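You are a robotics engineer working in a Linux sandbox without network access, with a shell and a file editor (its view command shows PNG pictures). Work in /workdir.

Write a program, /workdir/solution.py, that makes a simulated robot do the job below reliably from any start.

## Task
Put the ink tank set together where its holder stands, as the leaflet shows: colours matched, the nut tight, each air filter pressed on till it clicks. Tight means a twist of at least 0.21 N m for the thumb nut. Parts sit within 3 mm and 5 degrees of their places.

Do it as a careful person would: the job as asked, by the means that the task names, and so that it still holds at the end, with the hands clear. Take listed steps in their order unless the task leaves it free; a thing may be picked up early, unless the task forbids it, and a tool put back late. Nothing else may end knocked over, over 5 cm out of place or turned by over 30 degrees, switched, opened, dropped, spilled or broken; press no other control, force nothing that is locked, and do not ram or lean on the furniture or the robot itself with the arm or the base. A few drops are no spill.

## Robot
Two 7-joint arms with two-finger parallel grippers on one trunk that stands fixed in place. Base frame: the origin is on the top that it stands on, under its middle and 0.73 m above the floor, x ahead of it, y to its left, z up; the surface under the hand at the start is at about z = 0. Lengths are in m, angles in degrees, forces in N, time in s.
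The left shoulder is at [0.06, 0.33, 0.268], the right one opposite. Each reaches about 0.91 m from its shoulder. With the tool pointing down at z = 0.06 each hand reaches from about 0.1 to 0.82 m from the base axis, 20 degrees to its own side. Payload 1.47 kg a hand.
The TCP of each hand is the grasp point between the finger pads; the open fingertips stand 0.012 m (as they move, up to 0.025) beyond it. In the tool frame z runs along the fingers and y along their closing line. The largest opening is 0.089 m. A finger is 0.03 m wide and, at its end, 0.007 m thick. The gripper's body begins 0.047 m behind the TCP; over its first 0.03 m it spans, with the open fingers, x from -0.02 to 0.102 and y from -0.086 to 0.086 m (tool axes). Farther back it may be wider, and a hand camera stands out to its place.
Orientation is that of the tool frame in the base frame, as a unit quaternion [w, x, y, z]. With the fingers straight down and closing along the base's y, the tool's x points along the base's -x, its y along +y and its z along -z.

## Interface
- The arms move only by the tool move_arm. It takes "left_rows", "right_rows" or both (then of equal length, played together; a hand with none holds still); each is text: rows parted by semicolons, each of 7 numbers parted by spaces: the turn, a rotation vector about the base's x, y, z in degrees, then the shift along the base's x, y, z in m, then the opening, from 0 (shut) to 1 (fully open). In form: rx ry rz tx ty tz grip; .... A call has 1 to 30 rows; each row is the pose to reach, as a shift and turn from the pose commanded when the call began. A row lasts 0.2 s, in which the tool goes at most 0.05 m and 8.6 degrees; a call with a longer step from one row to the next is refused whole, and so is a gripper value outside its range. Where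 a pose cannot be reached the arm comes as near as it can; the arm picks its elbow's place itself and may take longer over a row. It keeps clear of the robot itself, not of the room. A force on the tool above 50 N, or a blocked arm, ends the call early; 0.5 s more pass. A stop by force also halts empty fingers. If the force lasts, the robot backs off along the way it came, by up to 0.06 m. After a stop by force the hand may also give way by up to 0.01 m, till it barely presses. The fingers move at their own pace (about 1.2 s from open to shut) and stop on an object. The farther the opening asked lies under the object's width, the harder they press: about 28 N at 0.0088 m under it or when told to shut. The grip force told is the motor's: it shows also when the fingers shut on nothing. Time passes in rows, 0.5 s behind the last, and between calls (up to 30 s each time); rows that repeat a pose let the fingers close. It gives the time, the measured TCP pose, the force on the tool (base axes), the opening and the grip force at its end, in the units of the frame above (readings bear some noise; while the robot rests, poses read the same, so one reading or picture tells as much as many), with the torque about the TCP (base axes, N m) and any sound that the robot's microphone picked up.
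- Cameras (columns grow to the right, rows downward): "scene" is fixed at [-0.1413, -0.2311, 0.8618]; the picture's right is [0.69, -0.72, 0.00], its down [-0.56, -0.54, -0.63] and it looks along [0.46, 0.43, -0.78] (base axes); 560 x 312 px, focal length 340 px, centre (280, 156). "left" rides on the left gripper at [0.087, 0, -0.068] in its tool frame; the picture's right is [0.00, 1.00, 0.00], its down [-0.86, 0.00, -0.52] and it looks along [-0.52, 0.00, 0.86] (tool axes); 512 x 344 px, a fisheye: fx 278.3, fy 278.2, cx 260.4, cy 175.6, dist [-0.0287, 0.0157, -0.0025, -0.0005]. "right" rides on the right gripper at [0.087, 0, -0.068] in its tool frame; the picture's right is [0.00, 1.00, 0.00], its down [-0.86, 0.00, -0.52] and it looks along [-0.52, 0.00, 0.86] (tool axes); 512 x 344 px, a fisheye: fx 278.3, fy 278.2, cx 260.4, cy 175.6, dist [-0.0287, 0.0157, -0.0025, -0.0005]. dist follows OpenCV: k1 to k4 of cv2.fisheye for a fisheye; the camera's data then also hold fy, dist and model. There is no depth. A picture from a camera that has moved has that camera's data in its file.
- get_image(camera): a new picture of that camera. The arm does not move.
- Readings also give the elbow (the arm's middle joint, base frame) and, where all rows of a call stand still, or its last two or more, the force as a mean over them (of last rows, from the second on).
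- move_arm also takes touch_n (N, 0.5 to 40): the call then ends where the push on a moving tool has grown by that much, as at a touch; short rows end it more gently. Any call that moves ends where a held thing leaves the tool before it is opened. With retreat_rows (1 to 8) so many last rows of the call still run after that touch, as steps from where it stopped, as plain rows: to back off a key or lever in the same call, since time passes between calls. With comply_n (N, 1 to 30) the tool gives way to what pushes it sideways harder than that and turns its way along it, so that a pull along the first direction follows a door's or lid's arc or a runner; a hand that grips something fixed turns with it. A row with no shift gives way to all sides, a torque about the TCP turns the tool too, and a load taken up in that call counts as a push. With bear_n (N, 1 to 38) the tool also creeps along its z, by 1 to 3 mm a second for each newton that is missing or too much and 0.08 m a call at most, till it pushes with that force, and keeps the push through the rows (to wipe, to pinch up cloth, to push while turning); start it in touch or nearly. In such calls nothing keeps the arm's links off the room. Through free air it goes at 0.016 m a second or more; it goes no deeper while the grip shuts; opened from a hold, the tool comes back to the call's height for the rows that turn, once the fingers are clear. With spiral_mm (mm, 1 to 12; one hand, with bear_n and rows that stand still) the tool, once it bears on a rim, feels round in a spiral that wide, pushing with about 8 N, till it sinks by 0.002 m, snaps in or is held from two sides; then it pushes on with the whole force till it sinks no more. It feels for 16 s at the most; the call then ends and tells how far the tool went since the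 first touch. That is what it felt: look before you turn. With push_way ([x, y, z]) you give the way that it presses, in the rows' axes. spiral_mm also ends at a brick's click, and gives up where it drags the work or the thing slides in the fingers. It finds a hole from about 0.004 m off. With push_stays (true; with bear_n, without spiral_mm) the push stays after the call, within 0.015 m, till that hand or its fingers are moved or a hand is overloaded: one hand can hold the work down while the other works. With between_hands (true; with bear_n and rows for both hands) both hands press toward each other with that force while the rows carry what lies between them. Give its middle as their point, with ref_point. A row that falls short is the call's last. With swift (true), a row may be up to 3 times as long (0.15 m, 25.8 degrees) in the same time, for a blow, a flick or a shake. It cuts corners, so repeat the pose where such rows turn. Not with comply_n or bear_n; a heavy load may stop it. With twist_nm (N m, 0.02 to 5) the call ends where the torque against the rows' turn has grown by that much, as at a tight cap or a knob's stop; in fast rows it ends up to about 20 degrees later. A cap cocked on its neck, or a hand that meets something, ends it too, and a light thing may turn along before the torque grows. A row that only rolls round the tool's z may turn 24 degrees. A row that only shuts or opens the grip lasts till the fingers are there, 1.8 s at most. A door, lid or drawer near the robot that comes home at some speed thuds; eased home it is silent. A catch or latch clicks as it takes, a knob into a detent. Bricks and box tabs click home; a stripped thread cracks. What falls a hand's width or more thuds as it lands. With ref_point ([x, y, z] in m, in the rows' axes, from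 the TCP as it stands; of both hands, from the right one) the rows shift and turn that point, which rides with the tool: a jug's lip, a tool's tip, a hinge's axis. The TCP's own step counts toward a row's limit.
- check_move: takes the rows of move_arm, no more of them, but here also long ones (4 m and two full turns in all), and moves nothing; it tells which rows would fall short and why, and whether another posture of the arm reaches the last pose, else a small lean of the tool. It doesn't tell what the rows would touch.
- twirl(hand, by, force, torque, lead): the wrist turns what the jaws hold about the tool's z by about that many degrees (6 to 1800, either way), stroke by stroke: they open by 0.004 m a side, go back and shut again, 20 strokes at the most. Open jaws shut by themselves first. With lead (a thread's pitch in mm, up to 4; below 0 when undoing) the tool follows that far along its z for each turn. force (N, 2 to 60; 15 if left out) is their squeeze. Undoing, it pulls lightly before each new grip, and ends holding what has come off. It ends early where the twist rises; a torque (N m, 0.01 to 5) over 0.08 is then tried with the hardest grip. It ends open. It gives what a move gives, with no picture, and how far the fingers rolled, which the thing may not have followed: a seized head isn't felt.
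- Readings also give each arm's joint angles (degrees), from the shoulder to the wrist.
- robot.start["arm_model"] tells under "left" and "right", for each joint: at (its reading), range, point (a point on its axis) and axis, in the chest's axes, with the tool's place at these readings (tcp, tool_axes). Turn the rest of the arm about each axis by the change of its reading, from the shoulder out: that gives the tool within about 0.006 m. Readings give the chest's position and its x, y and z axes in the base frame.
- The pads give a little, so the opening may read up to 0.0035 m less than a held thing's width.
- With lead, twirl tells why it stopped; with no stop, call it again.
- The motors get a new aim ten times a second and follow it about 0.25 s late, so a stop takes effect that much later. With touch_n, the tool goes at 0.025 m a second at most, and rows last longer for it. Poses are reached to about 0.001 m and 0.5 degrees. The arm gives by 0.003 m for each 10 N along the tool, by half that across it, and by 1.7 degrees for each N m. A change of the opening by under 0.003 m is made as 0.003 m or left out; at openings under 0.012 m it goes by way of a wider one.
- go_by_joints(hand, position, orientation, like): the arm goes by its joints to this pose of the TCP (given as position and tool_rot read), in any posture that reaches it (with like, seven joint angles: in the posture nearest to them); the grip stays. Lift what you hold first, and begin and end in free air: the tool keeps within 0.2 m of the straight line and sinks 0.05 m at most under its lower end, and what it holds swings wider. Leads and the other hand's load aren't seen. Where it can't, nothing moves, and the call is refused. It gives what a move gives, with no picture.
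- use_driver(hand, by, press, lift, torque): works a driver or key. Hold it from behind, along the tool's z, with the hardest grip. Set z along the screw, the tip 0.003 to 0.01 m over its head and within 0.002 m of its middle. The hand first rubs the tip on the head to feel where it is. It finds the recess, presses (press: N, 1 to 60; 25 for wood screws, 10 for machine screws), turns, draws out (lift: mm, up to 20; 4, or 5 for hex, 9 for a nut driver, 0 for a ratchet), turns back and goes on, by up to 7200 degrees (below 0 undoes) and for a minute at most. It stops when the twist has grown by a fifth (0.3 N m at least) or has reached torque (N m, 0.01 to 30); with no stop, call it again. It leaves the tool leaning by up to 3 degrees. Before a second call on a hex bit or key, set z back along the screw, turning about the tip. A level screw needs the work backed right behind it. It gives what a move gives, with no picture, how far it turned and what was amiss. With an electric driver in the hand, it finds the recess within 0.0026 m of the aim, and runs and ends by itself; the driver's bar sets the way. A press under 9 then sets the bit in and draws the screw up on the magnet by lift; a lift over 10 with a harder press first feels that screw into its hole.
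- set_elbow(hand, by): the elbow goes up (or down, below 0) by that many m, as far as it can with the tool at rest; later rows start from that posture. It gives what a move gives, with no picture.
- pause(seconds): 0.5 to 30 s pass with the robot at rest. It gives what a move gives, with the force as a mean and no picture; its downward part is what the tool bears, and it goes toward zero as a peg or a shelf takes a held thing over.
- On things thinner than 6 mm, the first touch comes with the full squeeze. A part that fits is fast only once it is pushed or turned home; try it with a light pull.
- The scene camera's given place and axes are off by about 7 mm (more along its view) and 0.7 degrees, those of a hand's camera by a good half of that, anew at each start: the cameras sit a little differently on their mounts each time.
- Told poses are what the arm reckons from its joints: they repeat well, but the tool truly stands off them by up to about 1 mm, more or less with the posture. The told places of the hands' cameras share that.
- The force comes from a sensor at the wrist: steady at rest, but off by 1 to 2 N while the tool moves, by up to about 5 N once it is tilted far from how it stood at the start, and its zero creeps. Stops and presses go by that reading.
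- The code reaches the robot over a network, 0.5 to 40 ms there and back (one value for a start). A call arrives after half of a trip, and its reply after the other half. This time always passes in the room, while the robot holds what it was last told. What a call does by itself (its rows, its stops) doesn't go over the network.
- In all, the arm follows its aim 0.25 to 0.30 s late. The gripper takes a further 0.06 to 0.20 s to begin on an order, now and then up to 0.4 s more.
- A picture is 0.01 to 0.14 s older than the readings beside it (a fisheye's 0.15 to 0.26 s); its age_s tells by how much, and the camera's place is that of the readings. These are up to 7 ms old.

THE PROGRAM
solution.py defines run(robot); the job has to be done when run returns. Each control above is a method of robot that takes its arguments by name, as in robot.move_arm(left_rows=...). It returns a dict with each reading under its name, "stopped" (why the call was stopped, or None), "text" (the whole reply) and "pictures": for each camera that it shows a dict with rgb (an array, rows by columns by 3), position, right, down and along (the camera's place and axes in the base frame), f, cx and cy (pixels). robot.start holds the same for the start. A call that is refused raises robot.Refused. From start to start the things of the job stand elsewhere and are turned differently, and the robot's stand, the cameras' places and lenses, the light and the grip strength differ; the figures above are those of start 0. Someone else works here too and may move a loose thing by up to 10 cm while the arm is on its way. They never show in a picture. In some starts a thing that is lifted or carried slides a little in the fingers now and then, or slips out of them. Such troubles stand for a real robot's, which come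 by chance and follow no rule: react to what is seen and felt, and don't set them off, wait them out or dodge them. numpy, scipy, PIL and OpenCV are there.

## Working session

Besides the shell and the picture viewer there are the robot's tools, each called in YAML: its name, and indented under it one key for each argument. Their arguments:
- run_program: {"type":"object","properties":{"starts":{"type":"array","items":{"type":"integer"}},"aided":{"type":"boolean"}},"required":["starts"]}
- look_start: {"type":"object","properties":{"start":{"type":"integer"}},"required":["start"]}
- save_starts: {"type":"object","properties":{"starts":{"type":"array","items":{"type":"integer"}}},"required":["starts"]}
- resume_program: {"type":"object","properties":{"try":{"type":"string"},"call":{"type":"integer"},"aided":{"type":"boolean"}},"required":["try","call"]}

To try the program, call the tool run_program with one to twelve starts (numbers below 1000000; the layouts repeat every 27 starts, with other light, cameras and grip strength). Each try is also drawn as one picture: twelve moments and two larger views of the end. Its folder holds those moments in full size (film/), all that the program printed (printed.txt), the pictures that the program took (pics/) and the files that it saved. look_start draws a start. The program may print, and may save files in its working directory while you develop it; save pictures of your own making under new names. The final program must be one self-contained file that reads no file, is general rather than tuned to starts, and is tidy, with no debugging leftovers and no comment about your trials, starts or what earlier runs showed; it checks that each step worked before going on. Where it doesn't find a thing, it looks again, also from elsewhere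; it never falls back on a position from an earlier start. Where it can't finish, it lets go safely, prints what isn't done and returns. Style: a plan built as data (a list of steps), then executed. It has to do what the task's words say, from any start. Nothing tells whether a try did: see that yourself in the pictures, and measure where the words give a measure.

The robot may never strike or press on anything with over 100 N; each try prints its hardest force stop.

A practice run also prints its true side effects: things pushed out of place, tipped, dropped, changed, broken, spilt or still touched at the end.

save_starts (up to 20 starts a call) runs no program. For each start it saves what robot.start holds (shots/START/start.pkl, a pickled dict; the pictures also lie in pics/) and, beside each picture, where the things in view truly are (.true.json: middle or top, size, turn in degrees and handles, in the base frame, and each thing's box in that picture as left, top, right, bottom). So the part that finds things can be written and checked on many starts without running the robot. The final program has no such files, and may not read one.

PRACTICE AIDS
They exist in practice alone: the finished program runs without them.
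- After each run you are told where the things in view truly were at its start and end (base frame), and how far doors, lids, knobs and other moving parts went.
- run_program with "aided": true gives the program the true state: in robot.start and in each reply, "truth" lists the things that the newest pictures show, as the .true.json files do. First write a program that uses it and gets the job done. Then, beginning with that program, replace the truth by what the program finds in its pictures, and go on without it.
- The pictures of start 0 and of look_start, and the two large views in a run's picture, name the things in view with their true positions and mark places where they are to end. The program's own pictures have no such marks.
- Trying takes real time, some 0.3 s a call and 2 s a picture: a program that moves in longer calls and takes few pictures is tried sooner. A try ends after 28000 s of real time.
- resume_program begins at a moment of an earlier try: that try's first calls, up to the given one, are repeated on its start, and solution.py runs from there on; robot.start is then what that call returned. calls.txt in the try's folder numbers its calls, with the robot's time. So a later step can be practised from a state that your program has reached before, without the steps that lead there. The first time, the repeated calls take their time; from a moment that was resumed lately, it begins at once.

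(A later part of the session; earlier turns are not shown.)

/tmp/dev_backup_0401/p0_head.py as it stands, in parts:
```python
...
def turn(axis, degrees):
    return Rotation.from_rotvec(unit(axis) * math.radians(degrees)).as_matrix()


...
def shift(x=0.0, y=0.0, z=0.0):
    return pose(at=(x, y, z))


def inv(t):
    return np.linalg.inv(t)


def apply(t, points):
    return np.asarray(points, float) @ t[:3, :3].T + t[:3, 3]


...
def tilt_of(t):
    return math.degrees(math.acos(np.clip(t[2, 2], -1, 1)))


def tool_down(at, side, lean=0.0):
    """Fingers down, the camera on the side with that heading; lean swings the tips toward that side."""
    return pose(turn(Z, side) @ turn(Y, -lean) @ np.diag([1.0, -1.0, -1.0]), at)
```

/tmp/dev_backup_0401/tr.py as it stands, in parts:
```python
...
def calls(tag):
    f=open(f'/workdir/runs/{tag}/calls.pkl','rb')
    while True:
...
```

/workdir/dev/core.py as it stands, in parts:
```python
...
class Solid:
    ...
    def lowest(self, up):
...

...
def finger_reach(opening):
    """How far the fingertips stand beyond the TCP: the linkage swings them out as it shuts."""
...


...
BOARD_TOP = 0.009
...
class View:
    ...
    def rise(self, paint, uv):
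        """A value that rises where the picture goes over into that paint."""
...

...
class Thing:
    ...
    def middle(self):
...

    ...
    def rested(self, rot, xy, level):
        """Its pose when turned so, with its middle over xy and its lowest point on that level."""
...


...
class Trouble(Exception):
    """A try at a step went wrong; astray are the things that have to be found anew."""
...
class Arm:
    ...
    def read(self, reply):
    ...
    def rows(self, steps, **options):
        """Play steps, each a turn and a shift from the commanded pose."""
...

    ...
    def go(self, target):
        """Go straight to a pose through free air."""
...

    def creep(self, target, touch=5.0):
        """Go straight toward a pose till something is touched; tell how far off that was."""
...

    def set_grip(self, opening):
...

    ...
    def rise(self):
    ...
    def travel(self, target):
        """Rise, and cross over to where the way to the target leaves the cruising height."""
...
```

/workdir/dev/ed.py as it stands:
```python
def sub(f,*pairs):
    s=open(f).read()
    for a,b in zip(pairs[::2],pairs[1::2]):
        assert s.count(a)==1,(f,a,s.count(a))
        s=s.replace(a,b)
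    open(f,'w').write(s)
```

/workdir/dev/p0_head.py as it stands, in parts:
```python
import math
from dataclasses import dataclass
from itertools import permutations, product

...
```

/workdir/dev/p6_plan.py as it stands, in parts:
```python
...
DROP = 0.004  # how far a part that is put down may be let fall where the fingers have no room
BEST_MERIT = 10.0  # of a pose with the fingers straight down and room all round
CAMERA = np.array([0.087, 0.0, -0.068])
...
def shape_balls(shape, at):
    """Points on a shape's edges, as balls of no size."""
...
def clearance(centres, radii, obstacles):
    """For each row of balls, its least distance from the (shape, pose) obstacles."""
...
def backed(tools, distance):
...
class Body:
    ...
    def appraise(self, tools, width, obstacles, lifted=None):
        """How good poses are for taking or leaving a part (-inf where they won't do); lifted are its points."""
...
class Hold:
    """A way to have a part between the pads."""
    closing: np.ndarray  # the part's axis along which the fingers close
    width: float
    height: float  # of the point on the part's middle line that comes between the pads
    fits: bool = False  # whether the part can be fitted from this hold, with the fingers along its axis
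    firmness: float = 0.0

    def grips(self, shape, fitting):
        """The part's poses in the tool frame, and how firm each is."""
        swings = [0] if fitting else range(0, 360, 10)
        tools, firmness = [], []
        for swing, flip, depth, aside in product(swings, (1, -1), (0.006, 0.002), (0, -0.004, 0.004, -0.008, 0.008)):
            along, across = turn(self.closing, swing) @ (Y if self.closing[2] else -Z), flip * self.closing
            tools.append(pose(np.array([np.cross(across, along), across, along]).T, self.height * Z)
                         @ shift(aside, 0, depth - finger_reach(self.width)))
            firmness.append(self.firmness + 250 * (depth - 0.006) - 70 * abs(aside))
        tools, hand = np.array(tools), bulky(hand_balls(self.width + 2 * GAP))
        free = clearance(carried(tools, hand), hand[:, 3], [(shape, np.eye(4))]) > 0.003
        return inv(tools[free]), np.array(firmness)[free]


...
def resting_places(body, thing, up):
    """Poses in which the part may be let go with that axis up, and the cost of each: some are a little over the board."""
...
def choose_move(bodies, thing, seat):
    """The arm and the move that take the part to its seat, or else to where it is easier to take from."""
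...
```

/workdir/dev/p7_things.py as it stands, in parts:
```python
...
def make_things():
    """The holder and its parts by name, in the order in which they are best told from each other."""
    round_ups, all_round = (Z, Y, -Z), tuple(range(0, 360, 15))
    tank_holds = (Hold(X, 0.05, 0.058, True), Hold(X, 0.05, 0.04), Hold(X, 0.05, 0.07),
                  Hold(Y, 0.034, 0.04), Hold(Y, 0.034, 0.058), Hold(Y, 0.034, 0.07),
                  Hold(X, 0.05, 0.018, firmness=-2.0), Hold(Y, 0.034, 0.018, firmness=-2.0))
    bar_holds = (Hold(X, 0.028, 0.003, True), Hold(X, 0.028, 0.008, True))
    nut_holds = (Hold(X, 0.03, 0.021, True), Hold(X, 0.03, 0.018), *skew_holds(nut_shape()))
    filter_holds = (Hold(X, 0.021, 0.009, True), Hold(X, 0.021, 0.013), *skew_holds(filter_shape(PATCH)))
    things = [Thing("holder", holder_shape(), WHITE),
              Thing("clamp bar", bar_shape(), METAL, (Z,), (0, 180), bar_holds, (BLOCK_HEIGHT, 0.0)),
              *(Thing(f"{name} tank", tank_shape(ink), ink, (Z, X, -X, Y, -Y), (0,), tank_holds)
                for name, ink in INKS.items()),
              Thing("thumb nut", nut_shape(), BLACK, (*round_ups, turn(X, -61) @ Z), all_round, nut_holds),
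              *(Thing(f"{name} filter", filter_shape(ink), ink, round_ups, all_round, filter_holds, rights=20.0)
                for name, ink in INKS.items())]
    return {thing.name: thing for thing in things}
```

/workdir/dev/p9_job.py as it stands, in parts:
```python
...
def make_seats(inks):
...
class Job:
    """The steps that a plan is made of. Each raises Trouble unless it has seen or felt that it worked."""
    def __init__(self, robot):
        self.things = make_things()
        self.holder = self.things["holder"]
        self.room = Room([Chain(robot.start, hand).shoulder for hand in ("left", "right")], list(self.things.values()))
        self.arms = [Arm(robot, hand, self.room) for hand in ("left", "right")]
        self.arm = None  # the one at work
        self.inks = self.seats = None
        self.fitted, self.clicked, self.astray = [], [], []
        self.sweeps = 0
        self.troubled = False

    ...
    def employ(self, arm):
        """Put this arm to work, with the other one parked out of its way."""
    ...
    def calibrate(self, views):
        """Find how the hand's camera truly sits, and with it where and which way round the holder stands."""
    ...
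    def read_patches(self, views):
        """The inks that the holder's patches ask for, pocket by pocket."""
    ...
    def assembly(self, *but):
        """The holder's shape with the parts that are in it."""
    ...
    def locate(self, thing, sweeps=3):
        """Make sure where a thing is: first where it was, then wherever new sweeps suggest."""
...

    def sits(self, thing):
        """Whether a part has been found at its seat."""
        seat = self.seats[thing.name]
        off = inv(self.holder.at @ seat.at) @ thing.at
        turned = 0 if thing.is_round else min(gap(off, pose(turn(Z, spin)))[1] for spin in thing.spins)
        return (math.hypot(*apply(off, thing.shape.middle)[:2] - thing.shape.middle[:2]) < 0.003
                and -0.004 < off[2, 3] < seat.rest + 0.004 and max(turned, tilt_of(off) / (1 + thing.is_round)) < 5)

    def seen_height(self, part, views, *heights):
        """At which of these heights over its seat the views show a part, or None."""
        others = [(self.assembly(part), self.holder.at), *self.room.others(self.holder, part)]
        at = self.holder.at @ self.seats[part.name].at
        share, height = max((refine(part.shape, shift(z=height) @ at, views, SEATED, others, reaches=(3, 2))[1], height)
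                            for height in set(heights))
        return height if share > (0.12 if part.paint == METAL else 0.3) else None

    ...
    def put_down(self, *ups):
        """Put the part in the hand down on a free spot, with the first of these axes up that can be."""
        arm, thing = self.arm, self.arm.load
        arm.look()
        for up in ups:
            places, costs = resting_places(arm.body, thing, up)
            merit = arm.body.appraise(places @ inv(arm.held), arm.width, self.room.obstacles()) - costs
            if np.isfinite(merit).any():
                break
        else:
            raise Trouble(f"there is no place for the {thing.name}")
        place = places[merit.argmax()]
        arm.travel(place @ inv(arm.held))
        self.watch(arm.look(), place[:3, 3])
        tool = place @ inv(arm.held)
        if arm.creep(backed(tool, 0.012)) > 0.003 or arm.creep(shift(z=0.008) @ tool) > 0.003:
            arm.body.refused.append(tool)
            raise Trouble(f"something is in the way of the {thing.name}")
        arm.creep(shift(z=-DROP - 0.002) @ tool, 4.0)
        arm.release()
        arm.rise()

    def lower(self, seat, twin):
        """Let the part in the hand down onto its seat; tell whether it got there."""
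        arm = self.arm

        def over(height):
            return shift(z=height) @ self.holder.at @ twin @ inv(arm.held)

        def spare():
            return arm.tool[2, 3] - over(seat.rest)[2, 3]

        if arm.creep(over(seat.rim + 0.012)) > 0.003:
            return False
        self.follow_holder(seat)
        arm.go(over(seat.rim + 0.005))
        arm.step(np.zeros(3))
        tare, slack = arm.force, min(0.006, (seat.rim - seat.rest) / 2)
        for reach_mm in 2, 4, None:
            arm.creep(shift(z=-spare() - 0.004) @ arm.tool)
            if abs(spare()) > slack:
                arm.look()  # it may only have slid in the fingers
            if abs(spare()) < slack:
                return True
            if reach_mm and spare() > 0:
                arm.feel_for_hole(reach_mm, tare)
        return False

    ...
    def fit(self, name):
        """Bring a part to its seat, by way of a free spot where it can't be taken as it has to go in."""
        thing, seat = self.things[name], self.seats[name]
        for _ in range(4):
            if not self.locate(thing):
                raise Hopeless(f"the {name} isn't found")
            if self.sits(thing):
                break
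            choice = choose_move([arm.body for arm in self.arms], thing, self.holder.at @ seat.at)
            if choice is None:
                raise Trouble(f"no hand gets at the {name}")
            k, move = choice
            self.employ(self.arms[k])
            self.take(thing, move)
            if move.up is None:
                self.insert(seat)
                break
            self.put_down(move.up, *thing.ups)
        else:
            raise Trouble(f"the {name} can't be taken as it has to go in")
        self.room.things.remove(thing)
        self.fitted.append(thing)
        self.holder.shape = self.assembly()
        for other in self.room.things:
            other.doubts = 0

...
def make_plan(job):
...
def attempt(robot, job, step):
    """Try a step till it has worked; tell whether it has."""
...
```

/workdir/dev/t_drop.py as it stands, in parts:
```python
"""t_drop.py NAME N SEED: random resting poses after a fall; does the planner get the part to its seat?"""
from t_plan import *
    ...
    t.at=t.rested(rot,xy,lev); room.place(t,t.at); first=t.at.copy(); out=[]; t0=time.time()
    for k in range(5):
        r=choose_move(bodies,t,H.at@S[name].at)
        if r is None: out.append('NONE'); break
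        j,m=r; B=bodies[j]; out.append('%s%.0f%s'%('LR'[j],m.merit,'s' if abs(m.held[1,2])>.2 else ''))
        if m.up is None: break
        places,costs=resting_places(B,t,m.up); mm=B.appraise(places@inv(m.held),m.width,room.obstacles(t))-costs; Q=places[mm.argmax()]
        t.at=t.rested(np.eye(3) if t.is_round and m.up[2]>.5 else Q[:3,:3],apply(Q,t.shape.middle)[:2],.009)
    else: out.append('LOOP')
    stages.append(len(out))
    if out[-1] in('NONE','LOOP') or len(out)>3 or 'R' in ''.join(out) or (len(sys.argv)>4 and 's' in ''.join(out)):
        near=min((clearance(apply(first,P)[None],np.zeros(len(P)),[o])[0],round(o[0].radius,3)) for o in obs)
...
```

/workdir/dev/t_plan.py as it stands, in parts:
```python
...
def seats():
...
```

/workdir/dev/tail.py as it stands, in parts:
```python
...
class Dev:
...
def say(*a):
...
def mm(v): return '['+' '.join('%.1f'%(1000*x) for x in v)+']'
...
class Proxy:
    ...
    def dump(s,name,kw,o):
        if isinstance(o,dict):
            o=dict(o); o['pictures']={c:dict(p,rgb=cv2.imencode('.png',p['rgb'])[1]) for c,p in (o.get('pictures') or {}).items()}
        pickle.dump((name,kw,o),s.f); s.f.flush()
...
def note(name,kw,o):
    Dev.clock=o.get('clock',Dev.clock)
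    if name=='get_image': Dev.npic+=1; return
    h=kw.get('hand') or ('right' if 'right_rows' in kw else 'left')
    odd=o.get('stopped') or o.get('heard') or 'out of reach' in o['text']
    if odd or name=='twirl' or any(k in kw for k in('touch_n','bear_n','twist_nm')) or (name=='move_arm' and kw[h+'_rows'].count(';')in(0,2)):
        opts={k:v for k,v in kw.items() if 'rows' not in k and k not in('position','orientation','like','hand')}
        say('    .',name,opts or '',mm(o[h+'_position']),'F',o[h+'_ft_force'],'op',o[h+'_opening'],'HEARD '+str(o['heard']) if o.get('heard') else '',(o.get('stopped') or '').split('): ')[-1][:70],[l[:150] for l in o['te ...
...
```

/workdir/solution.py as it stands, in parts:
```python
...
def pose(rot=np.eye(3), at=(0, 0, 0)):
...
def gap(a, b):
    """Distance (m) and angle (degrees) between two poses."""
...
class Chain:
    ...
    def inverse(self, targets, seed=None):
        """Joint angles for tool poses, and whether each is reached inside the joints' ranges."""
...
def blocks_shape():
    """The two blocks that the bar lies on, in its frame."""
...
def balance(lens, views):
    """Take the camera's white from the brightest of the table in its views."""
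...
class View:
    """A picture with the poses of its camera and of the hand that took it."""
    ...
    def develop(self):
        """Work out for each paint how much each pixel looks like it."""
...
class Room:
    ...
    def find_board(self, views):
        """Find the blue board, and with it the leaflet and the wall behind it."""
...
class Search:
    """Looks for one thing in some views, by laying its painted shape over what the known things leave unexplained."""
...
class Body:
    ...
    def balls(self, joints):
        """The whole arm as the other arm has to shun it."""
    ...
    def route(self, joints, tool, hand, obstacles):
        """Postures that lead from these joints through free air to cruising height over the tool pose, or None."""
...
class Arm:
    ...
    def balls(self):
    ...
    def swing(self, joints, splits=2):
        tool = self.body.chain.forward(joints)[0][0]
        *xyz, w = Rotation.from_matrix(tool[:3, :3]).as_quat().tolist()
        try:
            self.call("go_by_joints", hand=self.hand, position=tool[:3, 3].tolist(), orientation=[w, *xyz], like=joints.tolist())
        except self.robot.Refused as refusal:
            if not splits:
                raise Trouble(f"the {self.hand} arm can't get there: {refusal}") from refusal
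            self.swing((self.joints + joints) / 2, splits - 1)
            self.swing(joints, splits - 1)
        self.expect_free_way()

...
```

```bash
cd /workdir/dev; python3 - <<'E'
from ed import sub
sub('p0_head.py','from dataclasses import dataclass\n','from dataclasses import dataclass, replace\n')
sub('p6_plan.py',
'''    height: float  # of the point on the part's middle line that comes between the pads
''','''    height: float  # of the point of the part that comes between the pads
''',
'''    firmness: float = 0.0

''','''    firmness: float = 0.0
    offset: float = 0.0  # of that point from the part's middle line, along its y

''',
'''along]).T, self.height * Z)''','''along]).T, (0, self.offset, self.height))''',
'''BEST_MERIT =''','''DRAG = 0.025  # how far a cornered part is drawn at a time
BEST_MERIT =''')
s=open('p6_plan.py').read()
s+='''

def choose_place(bodies, body, thing, held, width, ups, seat):
    """Where to put a part down, with the first of these axes up that can be, so that it can be got further; or None."""
    for up in ups:
        places, costs = resting_places(body, thing, up)
        merit = body.appraise(places @ inv(held), width, body.room.obstacles()) - costs
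        places = places[np.argsort(-merit)[:np.isfinite(merit).sum()]]
        for place in places[:40:4]:
            at = thing.rested(place[:3, :3], apply(place, thing.shape.middle)[:2], BOARD_TOP)
            _, move = choose_move(bodies, replace(thing, at=at), seat) or (None, None)
            if move and (move.up is None or move.up[2] > up[2] + 0.5):
                return place
        if len(places):
            return places[0]
    return None


def choose_drag(bodies, thing):
    """The arm, the pose of its shut fingertips on a cornered part and the way to draw that into the open; or None."""
    room = bodies[0].room
    obstacles, points = room.obstacles(thing), shape_balls(thing.shape, thing.at)[:, :3]
    solids = obstacles + room.robot + ([room.board] if points[:, 2].min() < BOARD_TOP / 2 else [])
    ways = np.array([DRAG * turn(Z, side) @ X for side in range(0, 360, 15)])
    now, *later = (clearance(points + share * ways[:, None], np.zeros(len(points)), solids) for share in (0, 0.3, 0.6, 1))
    gains = np.where(np.min(later, 0) > np.minimum(now, 0.002) - 0.001, later[-1] - now, -np.inf)
    top = np.r_[thing.middle[:2], max(thing.middle[2] + thing.girth, thing.highest([thing.middle[:2]]))]
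    for (k, body), j in product(enumerate(bodies), np.argsort(-gains)[:6]):
        tools = np.array([tool_down(top + ahead * ways[j], side, lean) @ shift(z=-finger_reach(0.0))
                          for ahead, side, lean in product((0, 0.25), range(0, 360, 15), (0, -12, 12, -25, 25))])
        merit = np.minimum(body.appraise(tools, 0.0, obstacles), body.appraise(shift(*ways[j]) @ tools, 0.0, obstacles))
        if gains[j] > 0.003 and np.isfinite(merit.max()):
            return k, tools[(merit - 15 * tools[:, 2, 2]).argmax()], ways[j]
    return None
'''
s=s.replace('''    top = np.r_[thing.middle[:2], max(thing.middle[2] + thing.girth, thing.highest([thing.middle[:2]]))]
''','''    top = np.r_[thing.middle[:2], thing.at[2, 3] - min(solid.lowest(-thing.at[2, :3]) for solid in thing.shape.bulk)]
''')
open('p6_plan.py','w').write(s)
sub('p7_things.py','''    bar_holds = (Hold(X, 0.028, 0.003, True), Hold(X, 0.028, 0.008, True))
''','''    bar_holds = (Hold(X, 0.028, 0.003, True), Hold(X, 0.028, 0.008, True),
                 *(Hold(X, 0.028, 0.008, firmness=-80 * offset, offset=offset) for offset in (0.025, 0.05)))
''')
sub('p9_job.py',
'''        for up in ups:
            places, costs = resting_places(arm.body, thing, up)
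            merit = arm.body.appraise(places @ inv(arm.held), arm.width, self.room.obstacles()) - costs
            if np.isfinite(merit).any():
                break
        else:
            raise Trouble(f"there is no place for the {thing.name}")
        place = places[merit.argmax()]
''','''        place = choose_place(self.bodies, arm.body, thing, arm.held, arm.width, ups, self.seat_of(thing))
        if place is None:
            raise Trouble(f"there is no place for the {thing.name}")
''',
'''        self.arm = None  # the one at work
''','''        self.bodies = [arm.body for arm in self.arms]
        self.arm = None  # the one at work
''',
'''    def sits(self, thing):
''','''    def seat_of(self, part):
        return self.holder.at @ self.seats[part.name].at

    def sits(self, thing):
''',
'''        off = inv(self.holder.at @ seat.at) @ thing.at
''','''        off = inv(self.seat_of(thing)) @ thing.at
''',
'''        at = self.holder.at @ self.seats[part.name].at
        share, height''','''        at = self.seat_of(part)
        share, height''',
'''    def lower(self, seat, twin):
''','''    def drag(self, thing):
        """Draw a part that no hand can grip a little way into the open."""
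        choice = choose_drag(self.bodies, thing)
        if choice is None:
            raise Trouble(f"no hand gets at the {thing.name}")
        k, tool, way = choice
        self.employ(self.arms[k])
        arm = self.arm
        arm.travel(tool)
        arm.set_grip(0.0)
        arm.go(backed(tool, 0.03))
        if arm.creep(shift(z=-0.003) @ tool, 4.0) > 0.013:
            arm.body.refused.append(tool)
            raise Trouble(f"the hand met something on its way to the {thing.name}", thing)
        arm.rows(np.outer(np.linspace(0.1, 1, 10), [0, 0, 0, *way]), bear_n=6)
        arm.rise()

    def lower(self, seat, twin):
''',
'''        for _ in range(4):
            if not self.locate(thing):''','''        for _ in range(5):
            if not self.locate(thing):''',
'''            choice = choose_move([arm.body for arm in self.arms], thing, self.holder.at @ seat.at)
            if choice is None:
                raise Trouble(f"no hand gets at the {name}")
''','''            choice = choose_move(self.bodies, thing, self.seat_of(thing))
            if choice is None:
                self.drag(thing)
                continue
''')
sub('t_drop.py',"""        if r is None: out.append('NONE'); break
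""","""        if r is None:
            d=choose_drag(bodies,t)
            if d is None: out.append('NONE'); break
            out.append('drag%s%.0f'%('LR'[d[0]],180-tilt_of(d[1]))); t.at=shift(*d[2]*(.5 if t.is_round else 1))@t.at; continue
""","""        places,costs=resting_places(B,t,m.up); mm=B.appraise(places@inv(m.held),m.width,room.obstacles(t))-costs; Q=places[mm.argmax()]
""","""        room.things.remove(t); Q=choose_place(bodies,B,t,m.held,m.width,(m.up,*t.ups),H.at@S[name].at); room.things.append(t)
""","range(5):","range(7):","or 'R' in ''.join(out) or","or 'R' in ''.join(out) or 'drag' in ''.join(out) or")
E
sh mk.sh tail.py; grep -n "self.holder.at @ seat.at" p9_job.py
(timeout 570 python3 t_drop.py cyan_tank 70 1 > /tmp/d1.txt 2>&1 & (timeout 100 python3 t_drop.py clamp_bar 50 1;  timeout 470 python3 t_drop.py thumb_nut 45 1) > /tmp/d2.txt 2>&1; wait); cat /tmp/d1.txt /tmp/d2.txt
```

```text
299:        thing.at = shift(z=seat.rest) @ self.holder.at @ seat.at
399:        height = np.clip(nut.at[2, 3] - (self.holder.at @ seat.at)[2, 3], 0, seat.rest)
407:                nut.at = shift(z=height) @ self.holder.at @ seat.at
9 [0.336 0.251 0.026] axis [0.1 1.  0. ] near 0.000 r 0.127 dragL0 L10 L10 t 9
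cyan tank bad 0 of 70 [ 0 14 49  7]
3 [ 0.249 -0.038  0.014] axis [0. 0. 1.] near 0.001 r 0.018 dragL12 L5 L9 t 4
clamp bar bad 0 of 50 [ 0 32 17  1]
20 [0.091 0.254 0.015] axis [-1.  -0.2  0. ] near 0.000 r 0.125 NONE t 6
22 [0.143 0.316 0.015] axis [-1.  -0.2  0. ] near 0.001 r 0.125 NONE t 6
thumb nut bad 2 of 45 [ 0  4 32  9]
```

```bash
cd /workdir/dev; python3 - <<'E'
from ed import sub
sub('p9_job.py','thing.at = shift(z=seat.rest) @ self.holder.at @ seat.at','thing.at = shift(z=seat.rest) @ self.seat_of(thing)',
'nut.at[2, 3] - (self.holder.at @ seat.at)[2, 3]','nut.at[2, 3] - self.seat_of(nut)[2, 3]',
'nut.at = shift(z=height) @ self.holder.at @ seat.at','nut.at = shift(z=height) @ self.seat_of(nut)')
E
cat mk.sh; cat > tail_resume.py <<'E'

# ---- dev: go on from a moment of the try OLD, with everything before the part FIRST fitted
def run(robot):
    now=robot.start; f=open(f'/workdir/runs/{OLD}/calls.pkl','rb'); pics=[]; last=None
    def dec(p): return dict(p,rgb=cv2.imdecode(p['rgb'],1))
    while len(pics)<14:
        n,kw,o=pickle.load(f)
        if n=='start': start=dict(o,pictures={c:dec(p) for c,p in o['pictures'].items()})
        if n=='get_image': pics.append((dec(o['pictures']['left']),last))
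        elif isinstance(o,dict): last=o
    class R: pass
    r=R(); r.Refused=robot.Refused; r.start=start
    for n in 'move_arm','pause','get_image','go_by_joints','twirl': setattr(r,n,getattr(robot,n))
    r=Proxy(r); job=Job(r); arm=job.arm=job.arms[0]; V=[]
    for p,o in pics: arm.read(o); V.append(View(p,arm.lens,arm.tool,arm.opening))
    balance(arm.lens,V[:10]); job.room.find_board(V[:10]); job.holder.at=Search(job.room,job.holder,V[:10]).run()[0].at
    for v in V[10:]: v.develop()
    job.calibrate(V[10:]); job.inks=job.read_patches(V[10:]); job.holder.shape=job.assembly(); job.room.find_board(V); job.seats=make_seats(job.inks)
    for t in list(job.things.values())[1:]:
        s=Search(job.room,t,V).run(); t.at=s[0].at if s else None
        if len(t.props)>1: job.room.fixtures['blocks']=blocks_shape(),t.at
    o=r.pause(seconds=0.5)
    for a in job.arms: a.read(o); a.grip=a.opening
    for one,other in permutations(job.arms): one.body.neighbour=other.body.balls(other.body.chain.inverse(other.body.parking)[0])
    plan=make_plan(job); k=[s.arguments for s in plan].index((FIRST,))
    for s in plan[1:k]:
        t=job.things[s.arguments[0]]
        if t in job.room.things: job.room.things.remove(t); job.fitted.append(t); t.at=job.seat_of(t)
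    job.holder.shape=job.assembly(); job.things[FIRST].at=None
    for s in plan[k:]: attempt(r,job,s)
    say('END')
E
sh mk.sh tail.py; (echo 'OLD,FIRST="015_start49","black filter"'; cat tail_resume.py) >> ../solution.py; sed -n 745,750p ../runs/015_start49/calls.txt | cut -c1-150
```

```text
cd /workdir/dev; cat p[0-9]*.py > core.py
if [ -n "$1" ]; then cat core.py $1 > ../solution.py; fi
745 1219.6 s move_arm
746 1221.5 s move_arm
747 1222.7 s move_arm
748 1223.5 s move_arm
749 1224.5 s go_by_joints
750 1225.5 s pause
```

resume_program:
  try: "015_start49"
  call: 749
  aided: true

```text
start 49: the program ran to its end; ended at 1626 s after 229 calls; force stops 0; side effects: none; picture: runs/016_start49/film.png
truly, at the start (base frame, m): cyan ink tank middle [0.362, 0.258, 0.059], turned -71.0 degrees; magenta ink tank middle [0.241, 0.538, 0.059], turned -25.0 degrees; yellow ink tank middle [0.408, 0.476, 0.059], turned -109.0 degrees; black ink tank middle [0.151, 0.389, 0.05], turned -145.0 degrees; clamp bar middle [0.232, -0.065, 0.026], turned -90.0 degrees; cyan air filter middle [0.135, -0.154, 0.011], turned -157.0 degrees; magenta air filter middle [0.326, -0.021, 0.02], turned -134.0 degrees; yellow air filter middle [0.289, 0.042, 0.02], turned 91.0 degrees; black air filter middle [0.433, -0.081, 0.02], turned -56.0 degrees; thumb nut middle [0.187, 0.232, 0.023], turned 103.0 degrees; leaflet middle [0.642, 0.16, 0.133], turned -90.0 degrees; blue project board middle [0.355, 0.175, 0.011], turned -90.0 degrees; tank holder middle [0.262, 0.175, 0.064], turned -90.0 degrees
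truly, at the end (base frame, m): cyan ink tank middle [0.271, 0.252, 0.067], turned -90.0 degrees; magenta ink tank middle [0.271, 0.211, 0.067], turned -90.0 degrees; yellow ink tank middle [0.27, 0.139, 0.067], turned -90.0 degrees; black ink tank middle [0.27, 0.096, 0.067], turned -90.0 degrees; clamp bar middle [0.261, 0.175, 0.102], turned 89.0 degrees; cyan air filter middle [0.261, 0.252, 0.12], turned -91.0 degrees; magenta air filter middle [0.261, 0.211, 0.12], turned 153.0 degrees; yellow air filter middle [0.26, 0.139, 0.12], turned 101.0 degrees; black air filter middle [0.26, 0.096, 0.12], turned -167.0 degrees; thumb nut middle [0.26, 0.175, 0.121], turned -122.0 degrees; box of coloured card middle [-0.005, -0.63, 0.039], turned 180.0 degrees
put the black filter on its tank: the black filter slipped out of the fingers
```

```bash
cd /workdir/dev; grep -E "search|move [LR]|put down|TROUBLE|STEP|in hand|touch_n|END" ../runs/016_start49/log.txt | cut -c1-170 | head -40
```

```text
   0     0   search holder pic 0 10 views: [258.5 174.1 9.0] tilt 0.0 yaw 0.0 q 0.84 sh 0.42
   0     0   search holder pic 0 4 views: [260.3 174.8 13.4] tilt 0.0 yaw -0.2 q 0.87 sh 0.72
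   0     0   search clamp bar pic 0 14 views: [231.5 -65.0 21.0] tilt 0.0 yaw -0.1 q 0.99 sh 0.74
   0     0   search cyan tank pic 0 14 views: [362.5 257.5 9.0] tilt 0.0 yaw 19.5 q 0.88 sh 0.84
   0     0   search magenta tank pic 0 14 views: [242.1 538.3 8.9] tilt 0.3 yaw 65.3 q 0.86 sh 0.83
   0     0   search yellow tank pic 0 14 views: [408.8 475.4 9.0] tilt 0.0 yaw -18.9 q 0.83 sh 0.78
   0     0   search black tank pic 0 14 views: [151.6 389.3 0.0] tilt 0.0 yaw -54.9 q 0.90 sh 0.76
   0     0   search thumb nut pic 0 14 views: [187.3 232.1 8.7] tilt 0.1 yaw -2.9 q 0.99 sh 0.77
   0     0   search cyan filter pic 0 14 views: [135.3 -153.4 0.0] tilt 0.0 yaw 5.2 q 0.54 sh 0.75
   0     0   search magenta filter pic 0 14 views: [325.7 -21.4 9.0] tilt 0.0 yaw -1.8 q 0.90 sh 0.91
   0     0   search yellow filter pic 0 14 views: [288.8 41.7 9.0] tilt 0.0 yaw -3.8 q 0.78 sh 0.71
   0     0   search black filter pic 0 14 views: [432.7 -81.5 9.0] tilt 0.0 yaw 2.4 q 0.83 sh 0.91 | [175.8 349.4 10.2] tilt 90.0 yaw -177.2 q 0.86 sh 0.31 | [268.2 514.7
   1  1256 STEP put the black filter on its tank
  31  1296   search black filter pic 10 10 views: [535.6 245.4 11.9] tilt 90.0 yaw -178.0 q 0.89 sh 0.56 | [535.3 37.8 10.2] tilt 90.0 yaw 2.1 q 0.81 sh 0.39 | [533.6 104
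  40  1331   search black filter pic 13 3 views: [535.2 263.4 10.7] tilt 89.9 yaw 3.0 q 0.96 sh 0.77
  40  1331   move L merit -0.4 w 0.021 up [0. 1. 0.] tool [531.9 252.8 34.7] tilt 170.0 yaw -177.0 held [-8.0 10.5 23.0]
  49  1348     . move_arm {'touch_n': 5.0} [531.5 252.6 34.7] F [-0.3, 0.2, -0.4] op 0.0326   
  53  1352   in hand pic 16 d [-0.6 -0.6 1.3] rot 0.0 shares 0.48 0.58
  53  1352   move L merit 8.7 w 0.021 up [ 0.     -0.342   0.9397] tool [446.8 175.1 41.1] tilt 170.0 yaw -0.0 held [-16.8 0.0 25.2]
  56  1359   in hand pic 17 d [0.1 -0.1 0.2] rot 0.0 shares 0.49 0.51
  57  1366     . move_arm {'touch_n': 5.0} [434.9 170.9 56.6] F [0.0, 0.0, -0.1] op 0.0211   
  58  1367     . move_arm {'touch_n': 5.0} [436.3 170.5 53.4] F [-0.2, -0.3, 0.0] op 0.0211   
  59  1368     . move_arm {'touch_n': 4.0} [435.9 170.8 43.8] F [-0.6, 0.2, 0.9] op 0.0211  the force on the tool changed by as much as was asked; the commanded p 
  61  1371   put down [426.0 175.5 19.2] tilt 90.0 yaw 90.0
  70  1383   search black filter pic 20 3 views: [425.3 174.7 19.2] tilt 90.0 yaw 89.1 q 0.84 sh 0.84
  70  1383   move L merit 8.5 w 0.021 up [ 0.     -0.342   0.9397] tool [446.2 174.4 40.8] tilt 160.0 yaw -0.9 held [-12.2 0.0 27.4]
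  79  1398     . move_arm {'touch_n': 5.0} [446.0 174.0 40.7] F [-0.1, 0.1, -0.2] op 0.0336   
  83  1402   in hand pic 23 d [-0.1 -0.7 0.0] rot 0.0 shares 0.93 0.93
  83  1402   move L merit 9.3 w 0.021 up None tool [436.4 253.6 41.5] tilt 160.0 yaw 90.0 held [8.0 0.0 28.0]
  84  1404 TROUBLE the black filter slipped out of the fingers
  94  1419   search black filter pic 26 3 views: [528.9 228.4 10.2] tilt 90.0 yaw 104.9 q 0.90 sh 0.65 | [533.7 128.6 10.2] tilt 90.9 yaw -0.6 q 0.85 sh 0.34 | [320.2 255
 103  1435   search black filter pic 29 3 views: [544.7 232.9 10.2] tilt 90.0 yaw -76.6 q 0.98 sh 0.59 | [534.7 132.7 6.3] tilt 90.0 yaw 0.2 q 0.77 sh 0.36
 112  1446   search black filter pic 32 3 views: [528.3 229.2 10.2] tilt 90.0 yaw 103.4 q 0.95 sh 0.55
 112  1446   move L merit 3.2 w 0.021 up [0. 1. 0.] tool [529.2 229.5 35.1] tilt 166.9 yaw -166.8 held [-20.8 -0.0 20.7]
 121  1460     . move_arm {'touch_n': 5.0} [529.3 228.1 35.2] F [-1.0, -0.3, 0.6] op 0.0326   
 125  1465   in hand pic 35 d [-0.2 -0.8 0.0] rot 0.0 shares 0.73 0.73
 125  1465   move L merit 9.4 w 0.021 up [ 0.     -0.342   0.9397] tool [445.4 309.9 38.2] tilt 180.0 yaw -30.0 held [-21.0 0.0 19.0]
 128  1472   in hand pic 36 d [-0.1 -0.2 0.2] rot 0.0 shares 0.75 0.75
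 129  1478     . move_arm {'touch_n': 5.0} [441.3 311.7 55.2] F [-0.4, -0.2, 0.1] op 0.0208   
 130  1479     . move_arm {'touch_n': 5.0} [441.8 310.3 51.5] F [-0.6, -0.1, -0.4] op 0.0208   
```

```bash
cd /workdir/dev
cat > tail_drop.py <<'E'

# ---- dev: let each part fall once, to practise finding and taking it again
_take=Job.take; _dropped=set()
def take(s,thing,move):
    if not hasattr(Dev,'rng'): Dev.rng=np.random.default_rng(int(s.arms[0].robot.start['pictures']['left']['rgb'].sum())+SALT)
    _take(s,thing,move); rng,arm=Dev.rng,s.arm
    if move.up is not None or thing.name in _dropped or not any(k in thing.name for k in KINDS): return
    _dropped.add(thing.name); u=rng.random(); here=arm.tool.copy(); way=(s.seat_of(thing)[:3,3]-here[:3,3])*[1,1,0]
    if u<0.35: mode='here'; arm.go(backed(move.take,rng.uniform(0.04,gap(here,move.take)[0])))
    else:
        mode='way' if u<0.75 else 'over'
        to=way*rng.uniform(.2,1) if mode=='way' else way+np.r_[rng.normal(0,.02,2),0]
        tool=shift(*to)@here@pose(turn(Z,rng.uniform(-40,40)))
        if s.arm.body.route(arm.joints,tool,arm.balls(),s.room.obstacles()): arm.travel(tool)
    say('DROP',thing.name,mode,mm(arm.tool[:3,3]))
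    arm.set_grip(arm.opening+0.01); arm.set_grip(0.0)
    raise Trouble('test fall',thing)
Job.take=take
E
sh mk.sh tail.py; (echo 'SALT,KINDS=1,("tank","bar","nut","filter")'; cat tail_drop.py) >> ../solution.py; cat sm.py
```

```text
"""sm.py PREFIX: troubles and ends of the runs"""
import glob,sys,re
for f in sorted(glob.glob(f'/workdir/runs/{sys.argv[1]}*/log.txt')):
    L=open(f).read().split('\n'); print(f.split('/')[-2],[l for l in L if l][-1][:70])
    for l in L:
        if re.search('TROUBLE|FAILED|REFUSED|limit at|blocked',l): print('    ',l[:130])
```

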